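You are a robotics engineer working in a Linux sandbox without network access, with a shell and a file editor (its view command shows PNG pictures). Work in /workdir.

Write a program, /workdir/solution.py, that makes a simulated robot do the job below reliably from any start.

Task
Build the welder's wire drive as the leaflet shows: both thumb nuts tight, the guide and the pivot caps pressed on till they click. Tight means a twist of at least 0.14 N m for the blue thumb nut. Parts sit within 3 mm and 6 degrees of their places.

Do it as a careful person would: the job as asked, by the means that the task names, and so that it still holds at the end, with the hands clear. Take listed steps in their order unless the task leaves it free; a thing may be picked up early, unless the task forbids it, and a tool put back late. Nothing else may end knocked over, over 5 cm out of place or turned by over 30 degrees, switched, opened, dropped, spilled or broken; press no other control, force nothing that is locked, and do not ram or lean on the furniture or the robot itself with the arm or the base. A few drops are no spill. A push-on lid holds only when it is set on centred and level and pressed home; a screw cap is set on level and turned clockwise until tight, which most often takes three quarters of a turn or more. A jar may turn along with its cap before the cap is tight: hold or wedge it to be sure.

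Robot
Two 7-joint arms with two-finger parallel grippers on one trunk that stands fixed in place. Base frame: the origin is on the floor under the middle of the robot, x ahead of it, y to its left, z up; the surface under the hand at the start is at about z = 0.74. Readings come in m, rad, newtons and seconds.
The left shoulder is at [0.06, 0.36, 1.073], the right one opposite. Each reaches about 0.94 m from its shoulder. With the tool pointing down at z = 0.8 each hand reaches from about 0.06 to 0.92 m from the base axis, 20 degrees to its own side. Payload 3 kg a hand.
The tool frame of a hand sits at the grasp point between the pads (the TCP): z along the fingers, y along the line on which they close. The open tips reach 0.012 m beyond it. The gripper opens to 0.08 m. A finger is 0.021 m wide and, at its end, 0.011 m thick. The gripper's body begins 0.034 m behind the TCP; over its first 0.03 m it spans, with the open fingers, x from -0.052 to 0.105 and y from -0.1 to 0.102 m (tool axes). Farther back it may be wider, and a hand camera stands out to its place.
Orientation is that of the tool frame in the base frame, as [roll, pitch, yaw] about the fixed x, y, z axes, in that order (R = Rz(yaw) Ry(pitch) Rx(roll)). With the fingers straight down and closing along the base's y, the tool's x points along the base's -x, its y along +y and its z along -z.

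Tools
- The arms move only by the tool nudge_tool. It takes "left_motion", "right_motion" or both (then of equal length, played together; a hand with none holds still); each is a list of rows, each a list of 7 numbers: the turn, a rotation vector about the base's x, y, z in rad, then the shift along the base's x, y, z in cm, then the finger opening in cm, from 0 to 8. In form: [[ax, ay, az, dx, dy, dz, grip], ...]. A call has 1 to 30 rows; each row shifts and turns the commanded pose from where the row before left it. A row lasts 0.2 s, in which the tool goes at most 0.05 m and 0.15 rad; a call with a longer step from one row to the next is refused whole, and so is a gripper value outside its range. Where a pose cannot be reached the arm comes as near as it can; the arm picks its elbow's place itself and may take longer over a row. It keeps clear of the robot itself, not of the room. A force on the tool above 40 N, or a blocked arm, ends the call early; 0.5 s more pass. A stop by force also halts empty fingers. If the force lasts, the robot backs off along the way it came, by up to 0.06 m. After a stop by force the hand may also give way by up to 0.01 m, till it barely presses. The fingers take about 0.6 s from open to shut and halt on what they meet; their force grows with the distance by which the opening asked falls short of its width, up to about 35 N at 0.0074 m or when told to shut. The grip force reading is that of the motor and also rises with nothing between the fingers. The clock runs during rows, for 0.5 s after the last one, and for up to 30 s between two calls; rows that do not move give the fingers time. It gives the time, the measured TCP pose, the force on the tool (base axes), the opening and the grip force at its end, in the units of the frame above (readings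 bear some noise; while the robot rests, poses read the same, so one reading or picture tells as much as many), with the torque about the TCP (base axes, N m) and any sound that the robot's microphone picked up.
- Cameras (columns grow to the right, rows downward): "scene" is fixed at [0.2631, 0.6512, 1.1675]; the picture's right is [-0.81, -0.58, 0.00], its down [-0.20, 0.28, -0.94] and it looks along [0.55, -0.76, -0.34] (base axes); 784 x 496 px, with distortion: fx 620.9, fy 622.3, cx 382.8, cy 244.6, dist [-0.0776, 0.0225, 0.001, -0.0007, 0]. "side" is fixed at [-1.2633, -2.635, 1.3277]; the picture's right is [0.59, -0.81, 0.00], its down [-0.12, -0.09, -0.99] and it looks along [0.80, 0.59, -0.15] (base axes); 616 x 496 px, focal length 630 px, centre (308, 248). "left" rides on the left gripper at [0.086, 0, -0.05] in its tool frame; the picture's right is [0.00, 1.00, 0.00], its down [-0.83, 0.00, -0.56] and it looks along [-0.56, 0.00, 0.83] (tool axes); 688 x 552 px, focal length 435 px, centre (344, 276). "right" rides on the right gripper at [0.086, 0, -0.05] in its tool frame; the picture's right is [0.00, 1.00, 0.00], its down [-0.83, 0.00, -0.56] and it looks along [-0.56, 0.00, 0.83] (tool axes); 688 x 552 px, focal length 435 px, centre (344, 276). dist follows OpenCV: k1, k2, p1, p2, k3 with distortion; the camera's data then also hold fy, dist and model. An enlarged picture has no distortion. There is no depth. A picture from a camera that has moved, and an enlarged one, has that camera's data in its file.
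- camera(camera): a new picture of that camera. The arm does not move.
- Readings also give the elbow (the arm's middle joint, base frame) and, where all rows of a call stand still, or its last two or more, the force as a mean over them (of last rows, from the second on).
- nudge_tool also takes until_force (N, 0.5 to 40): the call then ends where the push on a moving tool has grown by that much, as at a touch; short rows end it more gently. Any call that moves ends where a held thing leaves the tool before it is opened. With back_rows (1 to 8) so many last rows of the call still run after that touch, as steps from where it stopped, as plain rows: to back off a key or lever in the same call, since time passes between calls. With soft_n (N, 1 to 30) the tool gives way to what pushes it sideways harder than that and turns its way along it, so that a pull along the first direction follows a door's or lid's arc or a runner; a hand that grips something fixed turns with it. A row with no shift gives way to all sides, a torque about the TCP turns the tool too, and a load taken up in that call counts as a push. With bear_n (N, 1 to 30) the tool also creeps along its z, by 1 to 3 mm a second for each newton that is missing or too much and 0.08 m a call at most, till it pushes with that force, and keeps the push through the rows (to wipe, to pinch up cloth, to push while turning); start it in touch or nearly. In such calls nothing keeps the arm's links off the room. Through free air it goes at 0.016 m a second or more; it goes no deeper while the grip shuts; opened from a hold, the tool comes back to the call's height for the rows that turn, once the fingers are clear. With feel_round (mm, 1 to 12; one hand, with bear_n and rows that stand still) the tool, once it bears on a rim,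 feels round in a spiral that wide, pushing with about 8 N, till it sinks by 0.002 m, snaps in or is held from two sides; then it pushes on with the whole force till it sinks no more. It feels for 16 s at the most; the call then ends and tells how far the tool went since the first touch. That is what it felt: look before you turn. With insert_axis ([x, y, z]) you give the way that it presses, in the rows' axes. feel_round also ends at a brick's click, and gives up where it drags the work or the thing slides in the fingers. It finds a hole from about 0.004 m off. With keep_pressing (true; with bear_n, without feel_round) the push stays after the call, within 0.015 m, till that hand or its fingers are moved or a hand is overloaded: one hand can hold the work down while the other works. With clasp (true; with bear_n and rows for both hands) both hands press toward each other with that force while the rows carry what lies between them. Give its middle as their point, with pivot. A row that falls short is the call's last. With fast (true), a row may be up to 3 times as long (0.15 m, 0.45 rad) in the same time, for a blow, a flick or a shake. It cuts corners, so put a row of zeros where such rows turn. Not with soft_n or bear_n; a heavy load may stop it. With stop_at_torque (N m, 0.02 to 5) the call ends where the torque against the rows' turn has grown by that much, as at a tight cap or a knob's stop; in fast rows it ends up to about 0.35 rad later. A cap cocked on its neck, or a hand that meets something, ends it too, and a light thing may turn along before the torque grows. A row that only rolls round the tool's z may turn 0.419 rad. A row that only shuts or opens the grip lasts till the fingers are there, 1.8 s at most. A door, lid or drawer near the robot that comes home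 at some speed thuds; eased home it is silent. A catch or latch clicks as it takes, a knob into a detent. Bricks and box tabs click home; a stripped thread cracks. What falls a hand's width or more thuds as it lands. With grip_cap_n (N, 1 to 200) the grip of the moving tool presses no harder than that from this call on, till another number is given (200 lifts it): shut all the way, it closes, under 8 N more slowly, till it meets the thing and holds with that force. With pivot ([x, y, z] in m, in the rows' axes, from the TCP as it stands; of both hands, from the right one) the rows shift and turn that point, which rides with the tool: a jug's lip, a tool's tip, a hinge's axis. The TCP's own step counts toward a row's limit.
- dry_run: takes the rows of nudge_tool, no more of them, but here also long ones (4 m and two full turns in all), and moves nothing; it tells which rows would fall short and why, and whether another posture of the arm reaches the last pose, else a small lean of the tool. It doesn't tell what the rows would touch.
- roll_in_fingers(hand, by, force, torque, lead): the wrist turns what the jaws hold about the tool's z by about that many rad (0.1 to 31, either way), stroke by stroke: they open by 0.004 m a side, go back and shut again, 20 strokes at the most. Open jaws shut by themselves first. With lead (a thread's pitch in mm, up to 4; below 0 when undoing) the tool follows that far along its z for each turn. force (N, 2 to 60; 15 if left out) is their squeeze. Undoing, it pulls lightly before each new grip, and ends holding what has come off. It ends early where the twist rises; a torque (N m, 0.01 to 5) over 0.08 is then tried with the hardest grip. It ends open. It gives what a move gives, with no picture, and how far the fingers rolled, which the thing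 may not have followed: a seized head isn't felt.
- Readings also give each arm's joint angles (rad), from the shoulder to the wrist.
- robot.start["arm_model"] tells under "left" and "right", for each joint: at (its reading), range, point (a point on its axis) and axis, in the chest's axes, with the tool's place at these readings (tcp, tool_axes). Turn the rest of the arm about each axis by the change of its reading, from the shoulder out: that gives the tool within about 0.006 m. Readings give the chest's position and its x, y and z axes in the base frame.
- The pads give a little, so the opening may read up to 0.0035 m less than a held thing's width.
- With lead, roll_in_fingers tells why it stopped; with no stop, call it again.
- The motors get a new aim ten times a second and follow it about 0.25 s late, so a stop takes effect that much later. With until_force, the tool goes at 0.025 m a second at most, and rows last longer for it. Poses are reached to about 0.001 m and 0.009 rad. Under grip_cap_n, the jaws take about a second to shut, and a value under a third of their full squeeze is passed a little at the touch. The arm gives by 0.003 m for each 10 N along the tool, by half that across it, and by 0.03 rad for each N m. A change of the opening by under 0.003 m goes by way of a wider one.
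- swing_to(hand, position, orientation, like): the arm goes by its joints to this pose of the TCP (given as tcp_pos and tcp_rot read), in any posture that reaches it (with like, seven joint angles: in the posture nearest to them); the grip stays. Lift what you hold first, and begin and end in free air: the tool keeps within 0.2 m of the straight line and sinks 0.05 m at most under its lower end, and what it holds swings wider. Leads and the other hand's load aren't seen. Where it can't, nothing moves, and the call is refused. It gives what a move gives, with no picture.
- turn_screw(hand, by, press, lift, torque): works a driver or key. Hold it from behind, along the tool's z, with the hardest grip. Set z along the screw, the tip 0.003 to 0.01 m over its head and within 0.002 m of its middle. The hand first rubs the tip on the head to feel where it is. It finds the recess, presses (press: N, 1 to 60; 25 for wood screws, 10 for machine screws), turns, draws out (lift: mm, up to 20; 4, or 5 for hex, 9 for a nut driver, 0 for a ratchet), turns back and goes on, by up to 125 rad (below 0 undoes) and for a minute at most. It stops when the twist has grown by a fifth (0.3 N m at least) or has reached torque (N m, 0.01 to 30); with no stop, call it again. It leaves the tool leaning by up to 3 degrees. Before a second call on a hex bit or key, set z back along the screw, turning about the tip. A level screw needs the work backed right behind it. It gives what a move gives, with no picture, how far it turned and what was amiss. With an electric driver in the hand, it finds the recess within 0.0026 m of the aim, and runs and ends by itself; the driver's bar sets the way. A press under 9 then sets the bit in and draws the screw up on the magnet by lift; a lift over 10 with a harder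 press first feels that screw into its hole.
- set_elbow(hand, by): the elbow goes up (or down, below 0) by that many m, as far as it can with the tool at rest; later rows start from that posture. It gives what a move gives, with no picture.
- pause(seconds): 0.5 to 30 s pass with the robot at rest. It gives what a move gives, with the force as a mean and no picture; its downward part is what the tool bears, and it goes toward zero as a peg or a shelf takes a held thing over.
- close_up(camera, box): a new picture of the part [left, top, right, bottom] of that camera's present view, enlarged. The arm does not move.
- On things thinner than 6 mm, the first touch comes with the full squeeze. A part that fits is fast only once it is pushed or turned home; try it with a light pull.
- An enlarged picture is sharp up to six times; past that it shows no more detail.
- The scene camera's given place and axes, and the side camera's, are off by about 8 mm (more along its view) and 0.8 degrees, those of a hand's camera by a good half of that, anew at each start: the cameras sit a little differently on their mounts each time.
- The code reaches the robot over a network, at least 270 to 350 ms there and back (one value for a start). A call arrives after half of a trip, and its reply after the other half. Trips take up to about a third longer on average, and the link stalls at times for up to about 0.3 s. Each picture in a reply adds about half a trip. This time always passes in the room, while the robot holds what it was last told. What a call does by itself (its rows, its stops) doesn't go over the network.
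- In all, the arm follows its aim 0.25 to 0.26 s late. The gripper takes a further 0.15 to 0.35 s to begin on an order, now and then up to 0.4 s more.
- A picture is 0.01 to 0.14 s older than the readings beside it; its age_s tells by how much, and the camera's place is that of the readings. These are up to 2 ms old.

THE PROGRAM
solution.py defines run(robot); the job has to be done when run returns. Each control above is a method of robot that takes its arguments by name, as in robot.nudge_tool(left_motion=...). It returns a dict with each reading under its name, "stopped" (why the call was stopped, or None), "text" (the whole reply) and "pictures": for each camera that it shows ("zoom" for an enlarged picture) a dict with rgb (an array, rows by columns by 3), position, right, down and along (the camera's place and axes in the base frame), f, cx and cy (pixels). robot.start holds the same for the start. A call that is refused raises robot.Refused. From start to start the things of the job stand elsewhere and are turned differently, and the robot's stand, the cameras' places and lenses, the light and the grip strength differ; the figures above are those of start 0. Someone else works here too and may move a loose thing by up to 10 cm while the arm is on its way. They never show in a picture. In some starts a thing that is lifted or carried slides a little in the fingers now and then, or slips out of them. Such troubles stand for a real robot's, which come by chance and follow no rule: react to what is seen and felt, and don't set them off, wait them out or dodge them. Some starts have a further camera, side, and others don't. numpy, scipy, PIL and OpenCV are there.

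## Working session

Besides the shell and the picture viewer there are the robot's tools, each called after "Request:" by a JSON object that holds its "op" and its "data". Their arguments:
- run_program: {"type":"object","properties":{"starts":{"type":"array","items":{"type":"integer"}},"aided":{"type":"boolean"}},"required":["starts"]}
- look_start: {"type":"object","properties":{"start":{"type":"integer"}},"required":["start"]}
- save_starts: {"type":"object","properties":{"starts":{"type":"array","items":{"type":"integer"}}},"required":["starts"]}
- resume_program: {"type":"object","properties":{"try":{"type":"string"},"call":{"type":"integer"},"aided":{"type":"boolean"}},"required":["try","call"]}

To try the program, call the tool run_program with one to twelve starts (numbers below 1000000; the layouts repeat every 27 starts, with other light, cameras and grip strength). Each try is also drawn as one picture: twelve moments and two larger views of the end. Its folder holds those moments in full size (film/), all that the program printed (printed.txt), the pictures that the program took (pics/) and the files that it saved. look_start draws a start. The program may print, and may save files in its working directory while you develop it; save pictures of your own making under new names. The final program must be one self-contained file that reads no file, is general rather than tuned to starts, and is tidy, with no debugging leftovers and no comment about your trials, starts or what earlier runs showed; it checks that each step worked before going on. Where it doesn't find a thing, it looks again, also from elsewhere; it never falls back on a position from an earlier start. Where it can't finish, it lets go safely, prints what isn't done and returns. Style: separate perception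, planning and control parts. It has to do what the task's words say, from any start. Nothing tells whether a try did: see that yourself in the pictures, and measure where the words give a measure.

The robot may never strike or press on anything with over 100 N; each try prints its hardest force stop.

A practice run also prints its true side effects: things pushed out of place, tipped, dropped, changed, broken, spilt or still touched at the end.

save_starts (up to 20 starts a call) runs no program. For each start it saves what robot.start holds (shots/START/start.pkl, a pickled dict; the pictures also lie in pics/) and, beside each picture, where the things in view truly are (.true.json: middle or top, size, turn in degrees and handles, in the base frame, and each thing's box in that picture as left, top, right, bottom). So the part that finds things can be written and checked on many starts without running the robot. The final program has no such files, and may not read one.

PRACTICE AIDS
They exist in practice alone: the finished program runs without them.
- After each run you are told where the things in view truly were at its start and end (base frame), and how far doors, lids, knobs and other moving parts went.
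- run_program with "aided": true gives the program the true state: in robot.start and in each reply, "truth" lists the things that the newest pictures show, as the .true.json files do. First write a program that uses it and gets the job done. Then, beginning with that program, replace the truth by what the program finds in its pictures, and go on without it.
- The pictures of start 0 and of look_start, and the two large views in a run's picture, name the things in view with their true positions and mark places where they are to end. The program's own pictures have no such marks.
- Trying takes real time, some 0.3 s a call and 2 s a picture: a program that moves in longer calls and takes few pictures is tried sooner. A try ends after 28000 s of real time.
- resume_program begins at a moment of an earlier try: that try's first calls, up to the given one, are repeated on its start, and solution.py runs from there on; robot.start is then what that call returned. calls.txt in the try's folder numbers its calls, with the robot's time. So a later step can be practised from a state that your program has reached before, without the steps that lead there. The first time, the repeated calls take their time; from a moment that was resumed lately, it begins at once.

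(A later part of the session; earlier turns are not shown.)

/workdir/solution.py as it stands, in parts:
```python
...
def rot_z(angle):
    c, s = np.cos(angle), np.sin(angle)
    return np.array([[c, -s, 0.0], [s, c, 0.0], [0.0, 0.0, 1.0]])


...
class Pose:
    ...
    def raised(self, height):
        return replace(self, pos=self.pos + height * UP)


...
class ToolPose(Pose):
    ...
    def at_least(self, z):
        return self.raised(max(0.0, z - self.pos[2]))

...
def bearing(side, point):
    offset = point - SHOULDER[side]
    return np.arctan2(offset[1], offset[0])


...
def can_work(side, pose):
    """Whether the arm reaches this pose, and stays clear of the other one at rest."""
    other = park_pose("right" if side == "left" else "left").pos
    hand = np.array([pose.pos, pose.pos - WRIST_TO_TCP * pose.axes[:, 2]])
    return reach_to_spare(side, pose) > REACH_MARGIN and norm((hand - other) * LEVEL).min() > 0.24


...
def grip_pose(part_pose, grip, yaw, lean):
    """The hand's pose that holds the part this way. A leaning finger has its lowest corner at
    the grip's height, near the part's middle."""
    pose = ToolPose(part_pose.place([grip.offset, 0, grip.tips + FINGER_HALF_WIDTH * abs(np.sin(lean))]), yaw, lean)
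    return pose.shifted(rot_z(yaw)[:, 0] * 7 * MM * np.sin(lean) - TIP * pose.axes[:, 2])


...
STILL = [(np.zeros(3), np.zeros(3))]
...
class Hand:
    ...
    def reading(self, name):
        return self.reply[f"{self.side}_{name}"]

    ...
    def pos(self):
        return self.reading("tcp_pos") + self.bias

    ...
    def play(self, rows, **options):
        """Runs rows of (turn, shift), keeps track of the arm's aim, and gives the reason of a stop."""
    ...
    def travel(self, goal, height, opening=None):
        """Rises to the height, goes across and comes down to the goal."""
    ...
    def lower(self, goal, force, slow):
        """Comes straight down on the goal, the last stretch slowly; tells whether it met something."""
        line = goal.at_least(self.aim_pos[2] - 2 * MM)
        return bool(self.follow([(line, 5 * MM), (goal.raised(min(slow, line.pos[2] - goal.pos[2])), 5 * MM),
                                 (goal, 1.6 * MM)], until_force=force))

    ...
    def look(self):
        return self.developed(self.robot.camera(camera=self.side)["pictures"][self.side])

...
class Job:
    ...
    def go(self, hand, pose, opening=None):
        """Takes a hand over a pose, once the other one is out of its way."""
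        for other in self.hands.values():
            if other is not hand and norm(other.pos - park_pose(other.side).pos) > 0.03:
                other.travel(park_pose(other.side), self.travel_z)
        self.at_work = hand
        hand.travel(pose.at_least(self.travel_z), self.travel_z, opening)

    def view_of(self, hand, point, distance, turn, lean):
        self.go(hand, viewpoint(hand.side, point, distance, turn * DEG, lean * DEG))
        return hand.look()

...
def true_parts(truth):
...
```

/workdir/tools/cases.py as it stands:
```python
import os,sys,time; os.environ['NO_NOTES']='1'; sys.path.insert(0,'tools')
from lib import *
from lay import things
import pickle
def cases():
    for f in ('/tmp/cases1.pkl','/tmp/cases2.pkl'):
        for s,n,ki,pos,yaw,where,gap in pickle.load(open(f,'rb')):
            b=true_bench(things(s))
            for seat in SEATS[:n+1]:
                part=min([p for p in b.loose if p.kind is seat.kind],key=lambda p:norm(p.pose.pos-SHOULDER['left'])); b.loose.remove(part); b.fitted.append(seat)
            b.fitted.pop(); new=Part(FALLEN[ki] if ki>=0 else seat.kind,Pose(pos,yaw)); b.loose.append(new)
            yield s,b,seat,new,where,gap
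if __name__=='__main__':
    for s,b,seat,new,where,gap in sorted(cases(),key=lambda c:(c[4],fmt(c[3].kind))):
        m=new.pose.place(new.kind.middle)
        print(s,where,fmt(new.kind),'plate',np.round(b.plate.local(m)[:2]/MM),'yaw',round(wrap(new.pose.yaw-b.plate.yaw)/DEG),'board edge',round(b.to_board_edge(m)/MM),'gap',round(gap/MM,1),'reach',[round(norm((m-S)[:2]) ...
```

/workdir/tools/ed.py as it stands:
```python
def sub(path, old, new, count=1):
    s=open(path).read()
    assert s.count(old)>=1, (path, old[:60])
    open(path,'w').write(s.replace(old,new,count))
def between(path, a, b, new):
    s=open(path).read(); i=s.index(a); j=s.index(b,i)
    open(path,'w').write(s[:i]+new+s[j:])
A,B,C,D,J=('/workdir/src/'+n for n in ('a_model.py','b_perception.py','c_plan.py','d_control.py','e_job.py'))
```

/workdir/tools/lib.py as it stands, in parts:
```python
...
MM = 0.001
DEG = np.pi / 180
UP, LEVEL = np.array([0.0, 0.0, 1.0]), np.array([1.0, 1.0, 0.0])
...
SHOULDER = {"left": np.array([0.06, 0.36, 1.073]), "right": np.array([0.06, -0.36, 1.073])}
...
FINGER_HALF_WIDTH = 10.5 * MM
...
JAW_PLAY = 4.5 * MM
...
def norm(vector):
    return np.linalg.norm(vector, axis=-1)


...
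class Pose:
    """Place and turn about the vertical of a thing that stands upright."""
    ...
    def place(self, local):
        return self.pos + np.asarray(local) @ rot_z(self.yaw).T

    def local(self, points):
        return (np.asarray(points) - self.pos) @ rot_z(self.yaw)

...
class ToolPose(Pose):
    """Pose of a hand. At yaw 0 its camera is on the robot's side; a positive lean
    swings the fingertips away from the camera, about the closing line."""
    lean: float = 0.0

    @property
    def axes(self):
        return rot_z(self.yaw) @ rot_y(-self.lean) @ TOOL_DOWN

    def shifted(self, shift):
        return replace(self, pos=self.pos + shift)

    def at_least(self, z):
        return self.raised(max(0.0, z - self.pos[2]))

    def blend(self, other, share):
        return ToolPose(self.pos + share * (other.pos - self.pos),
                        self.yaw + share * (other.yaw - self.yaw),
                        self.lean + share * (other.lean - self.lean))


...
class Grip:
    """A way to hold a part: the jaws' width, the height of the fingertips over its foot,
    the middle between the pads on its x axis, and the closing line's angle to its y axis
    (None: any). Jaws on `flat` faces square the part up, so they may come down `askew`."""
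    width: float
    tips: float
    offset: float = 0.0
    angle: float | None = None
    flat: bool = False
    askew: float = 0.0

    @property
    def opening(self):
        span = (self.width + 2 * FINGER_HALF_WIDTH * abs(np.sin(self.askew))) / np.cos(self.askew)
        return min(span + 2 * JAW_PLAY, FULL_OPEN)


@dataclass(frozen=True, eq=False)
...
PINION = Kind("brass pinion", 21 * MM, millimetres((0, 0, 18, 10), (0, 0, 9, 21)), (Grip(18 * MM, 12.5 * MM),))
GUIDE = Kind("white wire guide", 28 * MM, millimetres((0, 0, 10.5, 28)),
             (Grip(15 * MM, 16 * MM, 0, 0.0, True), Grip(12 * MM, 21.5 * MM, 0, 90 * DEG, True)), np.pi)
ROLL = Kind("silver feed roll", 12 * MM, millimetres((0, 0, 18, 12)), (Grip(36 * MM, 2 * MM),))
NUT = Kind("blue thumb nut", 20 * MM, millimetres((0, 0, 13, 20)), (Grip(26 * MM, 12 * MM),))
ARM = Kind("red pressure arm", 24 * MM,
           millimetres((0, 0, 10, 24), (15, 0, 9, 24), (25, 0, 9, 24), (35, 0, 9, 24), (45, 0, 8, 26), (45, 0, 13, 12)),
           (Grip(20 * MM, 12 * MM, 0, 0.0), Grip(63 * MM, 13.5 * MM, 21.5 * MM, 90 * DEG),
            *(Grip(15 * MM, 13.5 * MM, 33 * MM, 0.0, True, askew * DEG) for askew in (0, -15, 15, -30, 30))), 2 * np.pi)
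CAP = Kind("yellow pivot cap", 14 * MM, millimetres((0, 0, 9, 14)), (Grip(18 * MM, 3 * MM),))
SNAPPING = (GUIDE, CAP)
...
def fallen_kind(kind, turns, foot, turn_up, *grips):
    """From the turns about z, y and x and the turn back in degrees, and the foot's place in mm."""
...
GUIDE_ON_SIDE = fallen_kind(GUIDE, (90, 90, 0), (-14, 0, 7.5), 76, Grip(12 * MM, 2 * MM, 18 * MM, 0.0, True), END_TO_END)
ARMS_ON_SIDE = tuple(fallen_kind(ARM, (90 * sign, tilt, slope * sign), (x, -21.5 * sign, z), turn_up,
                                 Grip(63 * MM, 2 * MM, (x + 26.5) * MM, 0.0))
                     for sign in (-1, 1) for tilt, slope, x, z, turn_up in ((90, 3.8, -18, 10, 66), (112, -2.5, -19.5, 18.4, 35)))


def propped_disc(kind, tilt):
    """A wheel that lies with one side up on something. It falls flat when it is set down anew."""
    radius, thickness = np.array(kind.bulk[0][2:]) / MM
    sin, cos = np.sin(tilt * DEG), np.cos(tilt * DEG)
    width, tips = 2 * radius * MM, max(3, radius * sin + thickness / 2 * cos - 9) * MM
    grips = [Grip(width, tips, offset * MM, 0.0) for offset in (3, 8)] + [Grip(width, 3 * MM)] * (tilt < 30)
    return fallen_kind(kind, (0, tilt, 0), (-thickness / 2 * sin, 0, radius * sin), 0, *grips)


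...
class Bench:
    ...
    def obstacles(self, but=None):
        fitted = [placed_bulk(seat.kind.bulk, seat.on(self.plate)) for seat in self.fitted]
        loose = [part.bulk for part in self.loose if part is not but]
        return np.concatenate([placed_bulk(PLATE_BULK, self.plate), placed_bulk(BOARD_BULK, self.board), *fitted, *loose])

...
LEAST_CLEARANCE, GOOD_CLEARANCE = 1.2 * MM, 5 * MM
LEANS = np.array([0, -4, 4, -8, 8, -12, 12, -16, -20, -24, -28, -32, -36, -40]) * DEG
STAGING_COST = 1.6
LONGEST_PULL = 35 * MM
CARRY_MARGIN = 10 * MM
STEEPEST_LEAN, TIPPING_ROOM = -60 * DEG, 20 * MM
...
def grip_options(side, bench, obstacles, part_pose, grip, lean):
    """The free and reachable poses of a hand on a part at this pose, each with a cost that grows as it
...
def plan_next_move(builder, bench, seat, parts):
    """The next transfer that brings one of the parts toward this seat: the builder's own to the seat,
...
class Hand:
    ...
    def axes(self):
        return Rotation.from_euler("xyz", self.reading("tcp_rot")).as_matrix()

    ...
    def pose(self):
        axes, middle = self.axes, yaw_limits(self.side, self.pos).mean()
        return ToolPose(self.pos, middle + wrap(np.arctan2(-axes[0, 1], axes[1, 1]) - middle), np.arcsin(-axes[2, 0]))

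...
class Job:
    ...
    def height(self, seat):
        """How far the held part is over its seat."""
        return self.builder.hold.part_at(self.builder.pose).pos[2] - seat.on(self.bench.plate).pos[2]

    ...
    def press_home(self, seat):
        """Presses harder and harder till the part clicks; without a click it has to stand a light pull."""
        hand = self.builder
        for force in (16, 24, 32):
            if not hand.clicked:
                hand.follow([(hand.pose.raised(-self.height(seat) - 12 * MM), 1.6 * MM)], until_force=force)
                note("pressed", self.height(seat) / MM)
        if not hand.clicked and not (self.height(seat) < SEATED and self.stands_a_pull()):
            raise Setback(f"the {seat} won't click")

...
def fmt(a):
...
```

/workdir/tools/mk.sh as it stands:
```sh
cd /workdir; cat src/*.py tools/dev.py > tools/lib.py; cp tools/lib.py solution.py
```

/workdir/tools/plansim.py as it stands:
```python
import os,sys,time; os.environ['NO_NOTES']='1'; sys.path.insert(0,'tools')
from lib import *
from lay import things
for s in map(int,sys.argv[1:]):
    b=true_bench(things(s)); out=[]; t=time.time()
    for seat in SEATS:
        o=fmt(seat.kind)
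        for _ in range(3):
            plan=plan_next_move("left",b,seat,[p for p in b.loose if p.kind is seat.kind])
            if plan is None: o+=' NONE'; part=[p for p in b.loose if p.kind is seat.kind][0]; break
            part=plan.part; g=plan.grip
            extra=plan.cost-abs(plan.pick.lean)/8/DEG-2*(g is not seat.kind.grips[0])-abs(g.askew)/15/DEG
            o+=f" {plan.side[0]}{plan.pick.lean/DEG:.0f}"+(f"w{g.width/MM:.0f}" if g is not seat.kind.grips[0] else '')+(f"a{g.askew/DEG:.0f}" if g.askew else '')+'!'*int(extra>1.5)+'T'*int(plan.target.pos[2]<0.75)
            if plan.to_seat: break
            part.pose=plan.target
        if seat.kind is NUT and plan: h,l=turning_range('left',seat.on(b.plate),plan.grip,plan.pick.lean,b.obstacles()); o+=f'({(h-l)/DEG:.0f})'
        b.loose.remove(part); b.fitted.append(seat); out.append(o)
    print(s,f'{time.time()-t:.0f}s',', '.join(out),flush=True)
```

```bash
cd /workdir; cp -r src old/src_025; python3 - <<'E'
import sys; sys.path.insert(0,'tools')
from ed import *
sub(A,'(Grip(18 * MM, 3 * MM),))','(Grip(18 * MM, 5 * MM),))')
sub(C,'CARRY_MARGIN = 10 * MM','CARRY_MARGIN = 13 * MM')
sub(C,'LEANS = np.array([0, -4, 4, -8, 8, -12, 12, -16, -20, -24,','LEANS = np.array([0, -4, 4, -8, 8, -12, 12, -16, 16, -20, 20, -24,')
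E
sh tools/mk.sh; time python3 tools/cases.py 1 | sed 's/np.float64//g' | grep -c OK; grep -n "offset" src/*.py
```

```text
0
src/a_model.py:80:    offsets = np.stack(np.meshgrid(ticks, ticks, [0.0]), axis=-1).reshape(-1, 3)
src/a_model.py:81:    return centre + offsets[norm(offsets) <= radius]
src/a_model.py:129:    offset: float = 0.0
src/a_model.py:217:    grips = [Grip(width, tips, offset * MM, 0.0) for offset in (3, 8)] + [Grip(width, 3 * MM)] * (tilt < 30)
src/a_model.py:312:        middle = tool.local(part.pose.place([grip.offset, 0, 0])) * [1, 0, 1]
src/a_model.py:316:        return cls(part.kind, grip, Pose(middle - grip.offset * rot_z(yaw)[:, 0], yaw), tool)
src/b_perception.py:128:    """For each pixel, the offset along its normal of a strong edge close by, and a weight."""
src/b_perception.py:129:    offsets = np.linspace(-2.5 * reach, 2.5 * reach, 41)
src/b_perception.py:130:    step = offsets[1] - offsets[0]
src/b_perception.py:131:    where = np.moveaxis(pixels[:, None] + offsets[:, None] * normals[:, None], -1, 0)[::-1]
src/b_perception.py:135:    merit = np.sqrt(slope[:, 1:-1]) * np.exp(-0.5 * (offsets[1:-1] / reach) ** 2) * peak
src/b_perception.py:138:    refined = offsets[best] + 0.5 * step * (before - after) / np.minimum(before - 2 * at + after, -1e-9)
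src/b_perception.py:154:        offsets, weights = nearest_edges(view.remembered(tones, 0.8), pixels, normals, max(reach * scale, 1.0))
src/b_perception.py:158:            gaps = ((view.project(pos + used @ axes.T) - pixels) * normals).sum(axis=1) - offsets
src/c_plan.py:18:    offset = point - SHOULDER[side]
src/c_plan.py:19:    return np.arctan2(offset[1], offset[0])
src/c_plan.py:92:    pose = ToolPose(part_pose.place([grip.offset, 0, grip.tips + FINGER_HALF_WIDTH * abs(np.sin(lean))]), yaw, lean)
real	1m54.659s
user	1m51.566s
sys	0m3.078s
```

```bash
cd /workdir; cat > /tmp/t1.py <<'E'
import os,sys,time; os.environ['NO_NOTES']='1'; sys.path.insert(0,'tools')
import lib; from lib import *
from cases import cases
for k,g in ((CAP,Grip(18*MM,9*MM)),(ROLL,Grip(36*MM,7*MM)),(NUT,Grip(26*MM,15*MM)),(PINION,Grip(18*MM,16*MM)),(GUIDE,Grip(15*MM,22*MM,0,0.0,True))):
    object.__setattr__(k,'grips',k.grips+(g,))
for s,b,seat,new,where,gap in sorted(cases(),key=lambda c:(c[4],fmt(c[3].kind))):
    if new.kind.fall: continue
    m=new.pose.place(new.kind.middle)
    print(s,where,fmt(new.kind),np.round(b.plate.local(m)[:2]/MM),round(gap/MM,1),round(min(norm((m-S)[:2]) for S in SHOULDER.values()),2), fmt(plan_next_move('left',b,seat,[new]))[:70])
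E
python3 /tmp/t1.py
```

```text
0 board arm [  55. -349.] 16.1 0.87 None
24 plate cap [100.  25.] 0.3 0.59 None
22 plate cap [-76.  -3.] 5.8 0.74 None
26 plate cap [ 65. -37.] 12.3 0.86 None
3 plate cap [-63. -14.] 0.8 0.55 None
18 plate roll [-19.  35.] 2.0 0.73 None
16 table arm [-144.  -15.] 6.0 0.81 None
0 table arm [  96. -144.] 42.9 0.89 None
25 table arm [ -31. -150.] 0.9 0.83 None
2 table cap [172. -24.] 54.1 0.85 left cost 6.2 w18 askew 0 seat False lean -20 yaw -210->-190 at [856. 
6 table cap [121.  41.] 3.6 0.67 None
26 table cap [  21. -105.] 24.3 0.86 None
6 table cap [-33.  86.] 5.0 0.81 None
13 table cap [  1. -82.] 1.2 0.8 None
25 table cap [ -35. -142.] 11.5 0.82 None
25 table cap [   9. -109.] 28.8 0.82 left cost 5.6 w18 askew 0 seat False lean -12 yaw -200->-200 at [845. 
18 table guide [-15.  87.] 6.4 0.74 left cost 4.2 w15 askew 0 seat False lean -4 yaw 82->0 at [739.  73. 7
26 table nut [-27. -98.] 12.8 0.82 None
22 table nut [162. -30.] 2.7 0.81 None
0 table nut [ 44. -87.] 4.1 0.82 None
26 table roll [ -26. -104.] 13.8 0.83 None
26 table roll [ -37. -122.] 32.0 0.83 left cost 4.1 w36 askew 0 seat False lean 12 yaw -40->-40 at [835.  71
0 table roll [  34. -124.] 31.6 0.83 left cost 3.8 w36 askew 0 seat False lean -12 yaw -200->-200 at [830. 
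0 table roll [ 47. -95.] 6.4 0.82 None
```

```bash
cd /workdir; cat > /tmp/t2.py <<'E'
import os,sys,time; os.environ['NO_NOTES']='1'; sys.path.insert(0,'tools')
import lib; from lib import *
from cases import cases
n=0
for s,b,seat,new,where,gap in sorted(cases(),key=lambda c:(c[4],fmt(c[3].kind))):
    m=new.pose.place(new.kind.middle); g=Grip(-2*JAW_PLAY,new.kind.height); obs=b.obstacles(but=new)
    res=[(abs(l),side,len(o)) for l in LEANS for side in SHOULDER if (o:=grip_options(side,b,obs,Pose(m),g,l))]
    n+=bool(res)
    print(s,where,fmt(new.kind),np.round(b.plate.local(m)[:2]/MM),round(gap/MM,1),round(min(norm((m-S)[:2]) for S in SHOULDER.values()),2), [(round(l/DEG),sd[0],k) for l,sd,k in sorted(res)[:1]])
print(n)
E
python3 /tmp/t2.py | awk '{printf "%s%s", $0, (NR%2?"   |   ":"\n")}'
```

```text
0 board arm [  55. -349.] 16.1 0.87 [(28, 'r', 3)]   |   24 plate cap [100.  25.] 0.3 0.59 []
22 plate cap [-76.  -3.] 5.8 0.74 [(4, 'l', 1)]   |   26 plate cap [ 65. -37.] 12.3 0.86 [(20, 'l', 2)]
3 plate cap [-63. -14.] 0.8 0.55 [(0, 'l', 8)]   |   18 plate roll [-19.  35.] 2.0 0.73 [(0, 'l', 22)]
0 propped gearF10 [  17. -166.] 70.3 0.84 [(16, 'l', 4)]   |   25 propped pinionF16 [ -64. -141.] 51.7 0.81 [(4, 'l', 4)]
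6 propped pinionF16 [161. 184.] 102.0 0.72 [(0, 'l', 30)]   |   0 propped rollF19 [  -3. -139.] 49.0 0.81 [(8, 'l', 7)]
16 table arm [-144.  -15.] 6.0 0.81 [(4, 'l', 1)]   |   0 table arm [  96. -144.] 42.9 0.89 []
25 table arm [ -31. -150.] 0.9 0.83 [(12, 'l', 2)]   |   2 table cap [172. -24.] 54.1 0.85 [(20, 'l', 3)]
6 table cap [121.  41.] 3.6 0.67 []   |   26 table cap [  21. -105.] 24.3 0.86 []
6 table cap [-33.  86.] 5.0 0.81 []   |   13 table cap [  1. -82.] 1.2 0.8 []
25 table cap [ -35. -142.] 11.5 0.82 [(12, 'l', 4)]   |   25 table cap [   9. -109.] 28.8 0.82 [(12, 'l', 2)]
18 table guide [-15.  87.] 6.4 0.74 [(0, 'l', 3)]   |   26 table nut [-27. -98.] 12.8 0.82 [(20, 'l', 1)]
22 table nut [162. -30.] 2.7 0.81 [(8, 'l', 4)]   |   0 table nut [ 44. -87.] 4.1 0.82 []
26 table roll [ -26. -104.] 13.8 0.83 [(24, 'l', 1)]   |   26 table roll [ -37. -122.] 32.0 0.83 [(12, 'l', 1)]
0 table roll [  34. -124.] 31.6 0.83 [(12, 'l', 2)]   |   0 table roll [ 47. -95.] 6.4 0.82 []
18 table-fallen armF3 [-20. 111.] 0.3 0.75 [(0, 'l', 7)]   |   26 table-fallen armF3 [ -26. -127.] 22.7 0.84 [(16, 'l', 3)]
15 table-fallen armF3 [ -37. -137.] 35.6 0.63 [(0, 'l', 30)]   |   24 table-fallen armF3 [203. 134.] 3.3 0.69 [(0, 'l', 30)]
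7 table-fallen armF3 [-215. -115.] 1.4 0.8 [(4, 'r', 5)]   |   6 table-fallen armF4 [ 11. 191.] 28.6 0.86 [(24, 'l', 4)]
17 table-fallen armF4 [ -29. -125.] 25.0 0.77 [(0, 'l', 24)]   |   2 table-fallen armF4 [156. -29.] 16.9 0.83 [(12, 'l', 3)]
25 table-fallen armF4 [ -24. -111.] 11.8 0.8 [(4, 'l', 2)]   |   16 table-fallen armF4 [-136.    5.] 0.7 0.78 [(0, 'l', 11)]
17 table-fallen armF4 [ -41. -103.] 16.1 0.75 [(0, 'l', 13)]   |   7 table-fallen armF5 [-194.  -10.] 25.5 0.72 [(0, 'l', 22)]
3 table-fallen armF5 [211.  31.] 11.2 0.81 [(8, 'l', 6)]   |   6 table-fallen armF5 [-25. 126.] 8.8 0.84 [(16, 'l', 1)]
21 table-fallen armF5 [  26. -158.] 0.8 0.74 [(0, 'l', 30)]   |   23 table-fallen armF5 [ 17. 147.] 6.2 0.62 [(0, 'l', 30)]
16 table-fallen armF5 [-150.  -15.] 17.0 0.81 [(4, 'l', 1)]   |   13 table-fallen armF6 [-144.  -67.] 1.0 0.75 [(0, 'l', 22)]
19 table-fallen armF6 [ -21. -304.] 20.6 0.8 [(4, 'l', 9)]   |   5 table-fallen armF6 [187. 140.] 16.4 0.82 [(12, 'l', 6)]
26 table-fallen guideF0 [ -21. -104.] 20.3 0.83 [(12, 'l', 1)]   |   41
```

```bash
cd /workdir; sh tools/mk.sh; cat >> solution.py <<'E'
def run(robot):
    job=Job(robot); hand=job.hands['right']
    th=list(robot.start['truth'])
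    v=job.view_of(hand,np.array([0.75,-0.1,0.76]),0.34,0,-12)
    def parts():
        r=robot.camera(camera='right'); return true_parts(r['truth'])
    P=parts(); print(len(P)); done={}
    for p in P:
        n=done[p.kind]=done.get(p.kind,0)+1
        m=p.pose.place(p.kind.middle); lean=(0,-20*DEG)[n-1]
        yaw=bearing('right',m)+(np.pi if lean else 0)
        g=Grip(0,p.kind.height); goal=grip_pose(Pose(m),g,yaw,lean)
        if not can_work('right',goal): print('skip',fmt(p.kind)); continue
        job.go(hand,goal,0.0); hand.look()
        hand.lower(goal.raised(-4*MM),force=3,slow=10*MM); z=hand.pos[2]-goal.pos[2]
        d=-rot_z(bearing('right',m))[:,0]*(1 if n==2 else 0)+rot_z(bearing('right',m))[:,1]*(1 if n==1 else 0)
        a=hand.pos
        hand.play(STILL*3+[(np.zeros(3),3*MM*d)]*6,bear_n=6); F=hand.reading('contact_force'); moved=hand.pos-a
        hand.travel(hand.pose.at_least(0.88),0.88)
        r=robot.camera(camera='right'); q=min([t for t in r['truth'] if t['name']==p.kind.name],key=lambda t:norm(np.array(t['centre'])-m))
        q2=true_parts([q])[0]
        print(fmt(p.kind),'lean',round(lean/DEG),'touch',round(z/MM,1),'hand',moved/MM,'part',(q2.pose.place(p.kind.middle)-m)/MM,q['foot_top_z'],round((q2.pose.yaw-p.pose.yaw)/DEG),'F',F)
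E
```

```text
(no output)
```

Request:
{"op": "run_program", "data": {"starts": [1], "aided": true}}

```text
start 1: the program ran to its end; ended at 169 s after 70 calls; force stops 1, the hardest at 40 N; side effects: none; picture: runs/026_start1/film.png
truly, at the start (base frame, m): drive plate middle [0.646, 0.218, 0.787], turned 90.0 degrees; brass pinion middle [0.628, -0.066, 0.77], turned -90.0 degrees; black roll gear middle [0.619, 0.033, 0.768], turned 163.0 degrees; silver feed roll middle [0.628, -0.151, 0.766], turned -90.0 degrees; red pressure arm middle [0.809, 0.015, 0.773], turned -90.0 degrees; black roll gear middle [0.712, 0.024, 0.768], turned -90.0 degrees; silver feed roll middle [0.698, -0.151, 0.766], turned -90.0 degrees; red pressure arm middle [0.81, -0.095, 0.773], turned -90.0 degrees; blue thumb nut middle [0.702, -0.033, 0.77], turned 115.0 degrees; yellow pivot cap middle [0.673, -0.097, 0.767], turned -15.0 degrees; blue thumb nut middle [0.761, -0.16, 0.77], turned -118.0 degrees; yellow pivot cap middle [0.752, -0.117, 0.767], turned 38.0 degrees; white wire guide middle [0.617, -0.021, 0.774], turned -78.0 degrees; drive parts board middle [0.718, -0.061, 0.75], turned -90.0 degrees
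truly, at the end (base frame, m): drive plate middle [0.646, 0.218, 0.787], turned 90.0 degrees; brass pinion middle [0.626, -0.059, 0.77], turned -90.0 degrees; black roll gear middle [0.618, 0.037, 0.768], turned 164.0 degrees; silver feed roll middle [0.626, -0.144, 0.766], turned -90.0 degrees; red pressure arm middle [0.81, 0.015, 0.773], turned -90.0 degrees; black roll gear middle [0.712, 0.024, 0.768], turned -90.0 degrees; silver feed roll middle [0.696, -0.151, 0.766], turned -89.0 degrees; red pressure arm middle [0.809, -0.095, 0.773], turned -88.0 degrees; blue thumb nut middle [0.7, -0.028, 0.77], turned 115.0 degrees; yellow pivot cap middle [0.671, -0.09, 0.767], turned -16.0 degrees; blue thumb nut middle [0.762, -0.16, 0.77], turned -119.0 degrees; yellow pivot cap middle [0.752, -0.117, 0.767], turned 37.0 degrees; white wire guide middle [0.597, -0.004, 0.767], turned -173.0 degrees; drive parts board middle [0.718, -0.061, 0.75], turned -90.0 degrees
12
pinion lean 0 touch 0.4 hand [-8.  16.6  0. ] part [-2.  7.  0.] [0.76, 0.781] 0 F [1.1, -2.8, 5.9]
gear lean 0 touch -0.7 hand [-8.4 14.3  0.3] part [-1.  4.  0.] [0.76, 0.776] 1 F [1.7, -4.5, 7.5]
roll lean 0 touch 0.2 hand [-5.1 15.1 -0.3] part [-2.  7.  0.] [0.76, 0.772] 0 F [1.5, -4.9, 7.3]
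skip arm
gear lean -20 touch 0.5 hand [-11.7  -8.4  -4.2] part [0. 0. 0.] [0.76, 0.776] 0 F [0.5, 0.4, 5.9]
roll lean -20 touch 0.3 hand [-14.2  -3.7  -0.5] part [-2.  0.  0.] [0.76, 0.772] 1 F [-1.2, -0.1, 8.6]
arm lean -20 touch 0.2 hand [-14.6  -3.6  -1.2] part [-1.  0.  0.] [0.76, 0.786] 2 F [-1.5, 2.6, 7.1]
nut lean 0 touch 0.6 hand [-7.  14.5  2.8] part [-2.  5.  0.] [0.76, 0.78] 0 F [-0.4, -3.9, 9.1]
cap lean 0 touch -0.1 hand [-6.8 15.5  1.1] part [-2.  7.  0.] [0.76, 0.774] -1 F [-0.3, -4.2, 8.6]
nut lean -20 touch 0.7 hand [-12.4  -3.3  -3.1] part [1. 0. 0.] [0.76, 0.78] -1 F [0.2, 0.4, -0.6]
cap lean -20 touch 0.3 hand [-14.   -5.   -5.7] part [0. 0. 0.] [0.76, 0.774] -1 F [0.2, 0.3, 2.9]
guide lean 0 touch 0.0 hand [-7.8 17.1  3.2] part [-20.  17.   0.] [0.76, 0.775] -95 F [2.3, 2.0, 7.2]
```

```bash
cd /workdir; python3 - <<'E'
import sys; sys.path.insert(0,'tools')
from ed import *
between(A,'''    """A way to hold a part:''','''    @property
    def opening(self):''','''    """A way to hold a part: the jaws' width, the height of the fingertips over its foot,
    the middle between the pads on its x axis (and `aside` of it), and the closing line's angle to
    its y axis (None: any). Jaws on `flat` faces square the part up, so they may come down `askew`."""
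    width: float
    tips: float
    offset: float = 0.0
    angle: float | None = None
    flat: bool = False
    askew: float = 0.0
    aside: float = 0.0

    @property
    def middle(self):
        return np.array([self.offset, self.aside, 0.0])

''')
sub(A,'part.pose.place([grip.offset, 0, 0])','part.pose.place(grip.middle)')
sub(A,'middle - grip.offset * rot_z(yaw)[:, 0]','middle - rot_z(yaw) @ grip.middle')
sub(C,'part_pose.place([grip.offset, 0, grip.tips + FINGER_HALF_WIDTH * abs(np.sin(lean))])','part_pose.place(grip.middle + (grip.tips + FINGER_HALF_WIDTH * abs(np.sin(lean))) * UP)')
between(A,'ARMS_ON_SIDE = tuple(','def propped_disc','''ARMS_ON_SIDE = tuple(fallen_kind(ARM, (90 * sign, tilt, slope * sign), (x, -21.5 * sign, z), turn_up,
                                 Grip(63 * MM, 2 * MM, (x + 26.5) * MM, 0.0),
                                 Grip(span * MM, 6 * MM, (x + 11.5) * MM, 90 * DEG, True, aside=-21.5 * sign * MM))
                     for sign in (-1, 1)
                     for tilt, slope, x, z, turn_up, span in ((90, 3.8, -18, 10, 66, 25), (112, -2.5, -19.5, 18.4, 35, 28)))


''')
sub(A,'(Grip(18 * MM, 5 * MM),))','(Grip(18 * MM, 5 * MM), Grip(18 * MM, 9 * MM)))')
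sub(A,'(Grip(36 * MM, 2 * MM),))','(Grip(36 * MM, 2 * MM), Grip(36 * MM, 7 * MM)))')
E
sh tools/mk.sh; cat > /tmp/t1.py <<'E'
import os,sys,time; os.environ['NO_NOTES']='1'; sys.path.insert(0,'tools')
import lib; from lib import *
from cases import cases
for s,b,seat,new,where,gap in sorted(cases(),key=lambda c:(c[4],fmt(c[3].kind))):
    if not new.kind.fall: continue
    m=new.pose.place(new.kind.middle)
    print(s,where,fmt(new.kind),np.round(b.plate.local(m)[:2]/MM),round(gap/MM,1),round(min(norm((m-S)[:2]) for S in SHOULDER.values()),2), fmt(plan_next_move('left',b,seat,[new]))[:70])
E
python3 /tmp/t1.py; python3 - <<'E'
import os,sys; os.environ['NO_NOTES']='1'; sys.path.insert(0,'tools')
from lib import *
for k in ARMS_ON_SIDE: print((k.fall.foot+k.fall.axes@[0,0,0.012])/MM, k.grips[1].middle/MM)
E
```

```text
0 propped gearF10 [  17. -166.] 70.3 0.84 None
25 propped pinionF16 [ -64. -141.] 51.7 0.81 None
6 propped pinionF16 [161. 184.] 102.0 0.72 None
0 propped rollF19 [  -3. -139.] 49.0 0.81 None
18 table-fallen armF3 [-20. 111.] 0.3 0.75 None
26 table-fallen armF3 [ -26. -127.] 22.7 0.84 None
15 table-fallen armF3 [ -37. -137.] 35.6 0.63 right cost 2.3 w25 askew 0 seat False lean 0 yaw 213->30 at [625. 120.
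24 table-fallen armF3 [203. 134.] 3.3 0.69 None
7 table-fallen armF3 [-215. -115.] 1.4 0.8 None
6 table-fallen armF4 [ 11. 191.] 28.6 0.86 right cost 4.8 w28 askew 0 seat False lean 20 yaw 19->-60 at [821.   8
17 table-fallen armF4 [ -29. -125.] 25.0 0.77 None
2 table-fallen armF4 [156. -29.] 16.9 0.83 None
25 table-fallen armF4 [ -24. -111.] 11.8 0.8 None
16 table-fallen armF4 [-136.    5.] 0.7 0.78 left cost 2.4 w28 askew 0 seat False lean 0 yaw -140->30 at [796. 137.
17 table-fallen armF4 [ -41. -103.] 16.1 0.75 None
7 table-fallen armF5 [-194.  -10.] 25.5 0.72 left cost 2.4 w25 askew 0 seat False lean 0 yaw -131->30 at [719.  67.
3 table-fallen armF5 [211.  31.] 11.2 0.81 left cost 3.2 w25 askew 0 seat False lean 0 yaw -208->-150 at [806. 10
6 table-fallen armF5 [-25. 126.] 8.8 0.84 None
21 table-fallen armF5 [  26. -158.] 0.8 0.74 None
23 table-fallen armF5 [ 17. 147.] 6.2 0.62 None
16 table-fallen armF5 [-150.  -15.] 17.0 0.81 None
13 table-fallen armF6 [-144.  -67.] 1.0 0.75 None
19 table-fallen armF6 [ -21. -304.] 20.6 0.8 left cost 3.1 w28 askew 0 seat False lean 0 yaw -50->30 at [812. 160. 
5 table-fallen armF6 [187. 140.] 16.4 0.82 left cost 4.1 w28 askew 0 seat False lean 4 yaw -37->30 at [805.  73. 
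26 table-fallen guideF0 [ -21. -104.] 20.3 0.83 None
[-6.  21.5 10. ] [-6.5 21.5  0. ]
[-8.37 21.7  13.91] [-8.  21.5  0. ]
[ -6.  -21.5  10. ] [ -6.5 -21.5   0. ]
[ -8.37 -21.7   13.91] [ -8.  -21.5   0. ]
```

```bash
cd /workdir; python3 - <<'E'
import sys; sys.path.insert(0,'tools')
from ed import *
sub(A,'for offset in (3, 8)]','for offset in (3, 8, 12)]')
sub(J,'for force in (16, 24, 32):','for force in (16, 23, 30):')
sub(J,'-self.height(seat) - 12 * MM), 1.6 * MM)]','-self.height(seat) - 16 * MM), 1.6 * MM)]')
E
sh tools/mk.sh; python3 tools/plansim.py 1 2 3 4 5 7 8 9 10 11 12 19 | sed 's/gear/G/g;s/pinion/P/;s/guide/W/;s/roll/R/g;s/nut/N/g;s/(295)//g;s/cap/C/g;s/arm/A/g'
```

```text
1 1s G l0, G l0, P l0, W l0, R l0, R r0 l0, N l0, N r0 l0, A r8! l0, A l12w63 l0, C l0, C r0 l0
2 2s G l0, G r0 l0, P l0, W r0 l0, R r0 l0, R r0 l0, N r0 l0, N r0 l0, A r0 l0, A r12! l0, C l0, C r0 l0
3 3s G l0, G l0, P l0, W l0, R l4, R r0 l0, N l0, N r0 l0, A r8w63 l0, A l20w15a15 l0, C r0 l0, C r4 l0
4 2s G l0, G l0, P l0, W r12 l0, R l0, R r0 l0, N l0, N l0, A r16 l0, A l-32w63 l0, C l4, C r0 l0
5 2s G l0, G l4, P l0, W r-24 l0, R l0, R l4, N l0, N l4, A r0 l0, A r20w15a-15 l0, C l0, C r0 l0
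7 2s G l0, G l8, P l0, W l8, R r0 l0, R r0 l0, N r0 l0, N r0 l0, A r0 l0, A r12w63 l0, C r0 l0, C r0 l0
8 1s G l0, G l4, P l0, W r12 l0, R l-4, R r0 l0, N l4, N r0 l0, A l8, A r8! l0, C r0 l0, C r0 l0
9 1s G l0, G l0, P l0, W l0, R l0, R l0, N l0, N l4, A r0! l0, A l0! l0, C l0, C r0 l0
10 2s G l0, G l0, P l0, W l8, R r0 l0, R r0 l0, N r0 l0, N r-4 l0, A l16! l0, A r20w63 l0, C l0, C r20 l0
11 1s G l0, G l0, P l0, W l0, R l0, R l0, N l0, N r0 l0, A r4! l0, A l12w63 l0, C l4, C r0 l0
12 1s G l0, G l0, P l0, W l0, R l0, R l0, N l0, N r0 l0, A r0 l0, A l16w63 l0, C l8, C l12
19 1s G l0, G l0, P l0, W l0, R l0, R l0, N l0, N l0, A r0! l0, A l16w63 l0, C l0, C r0 l0
```

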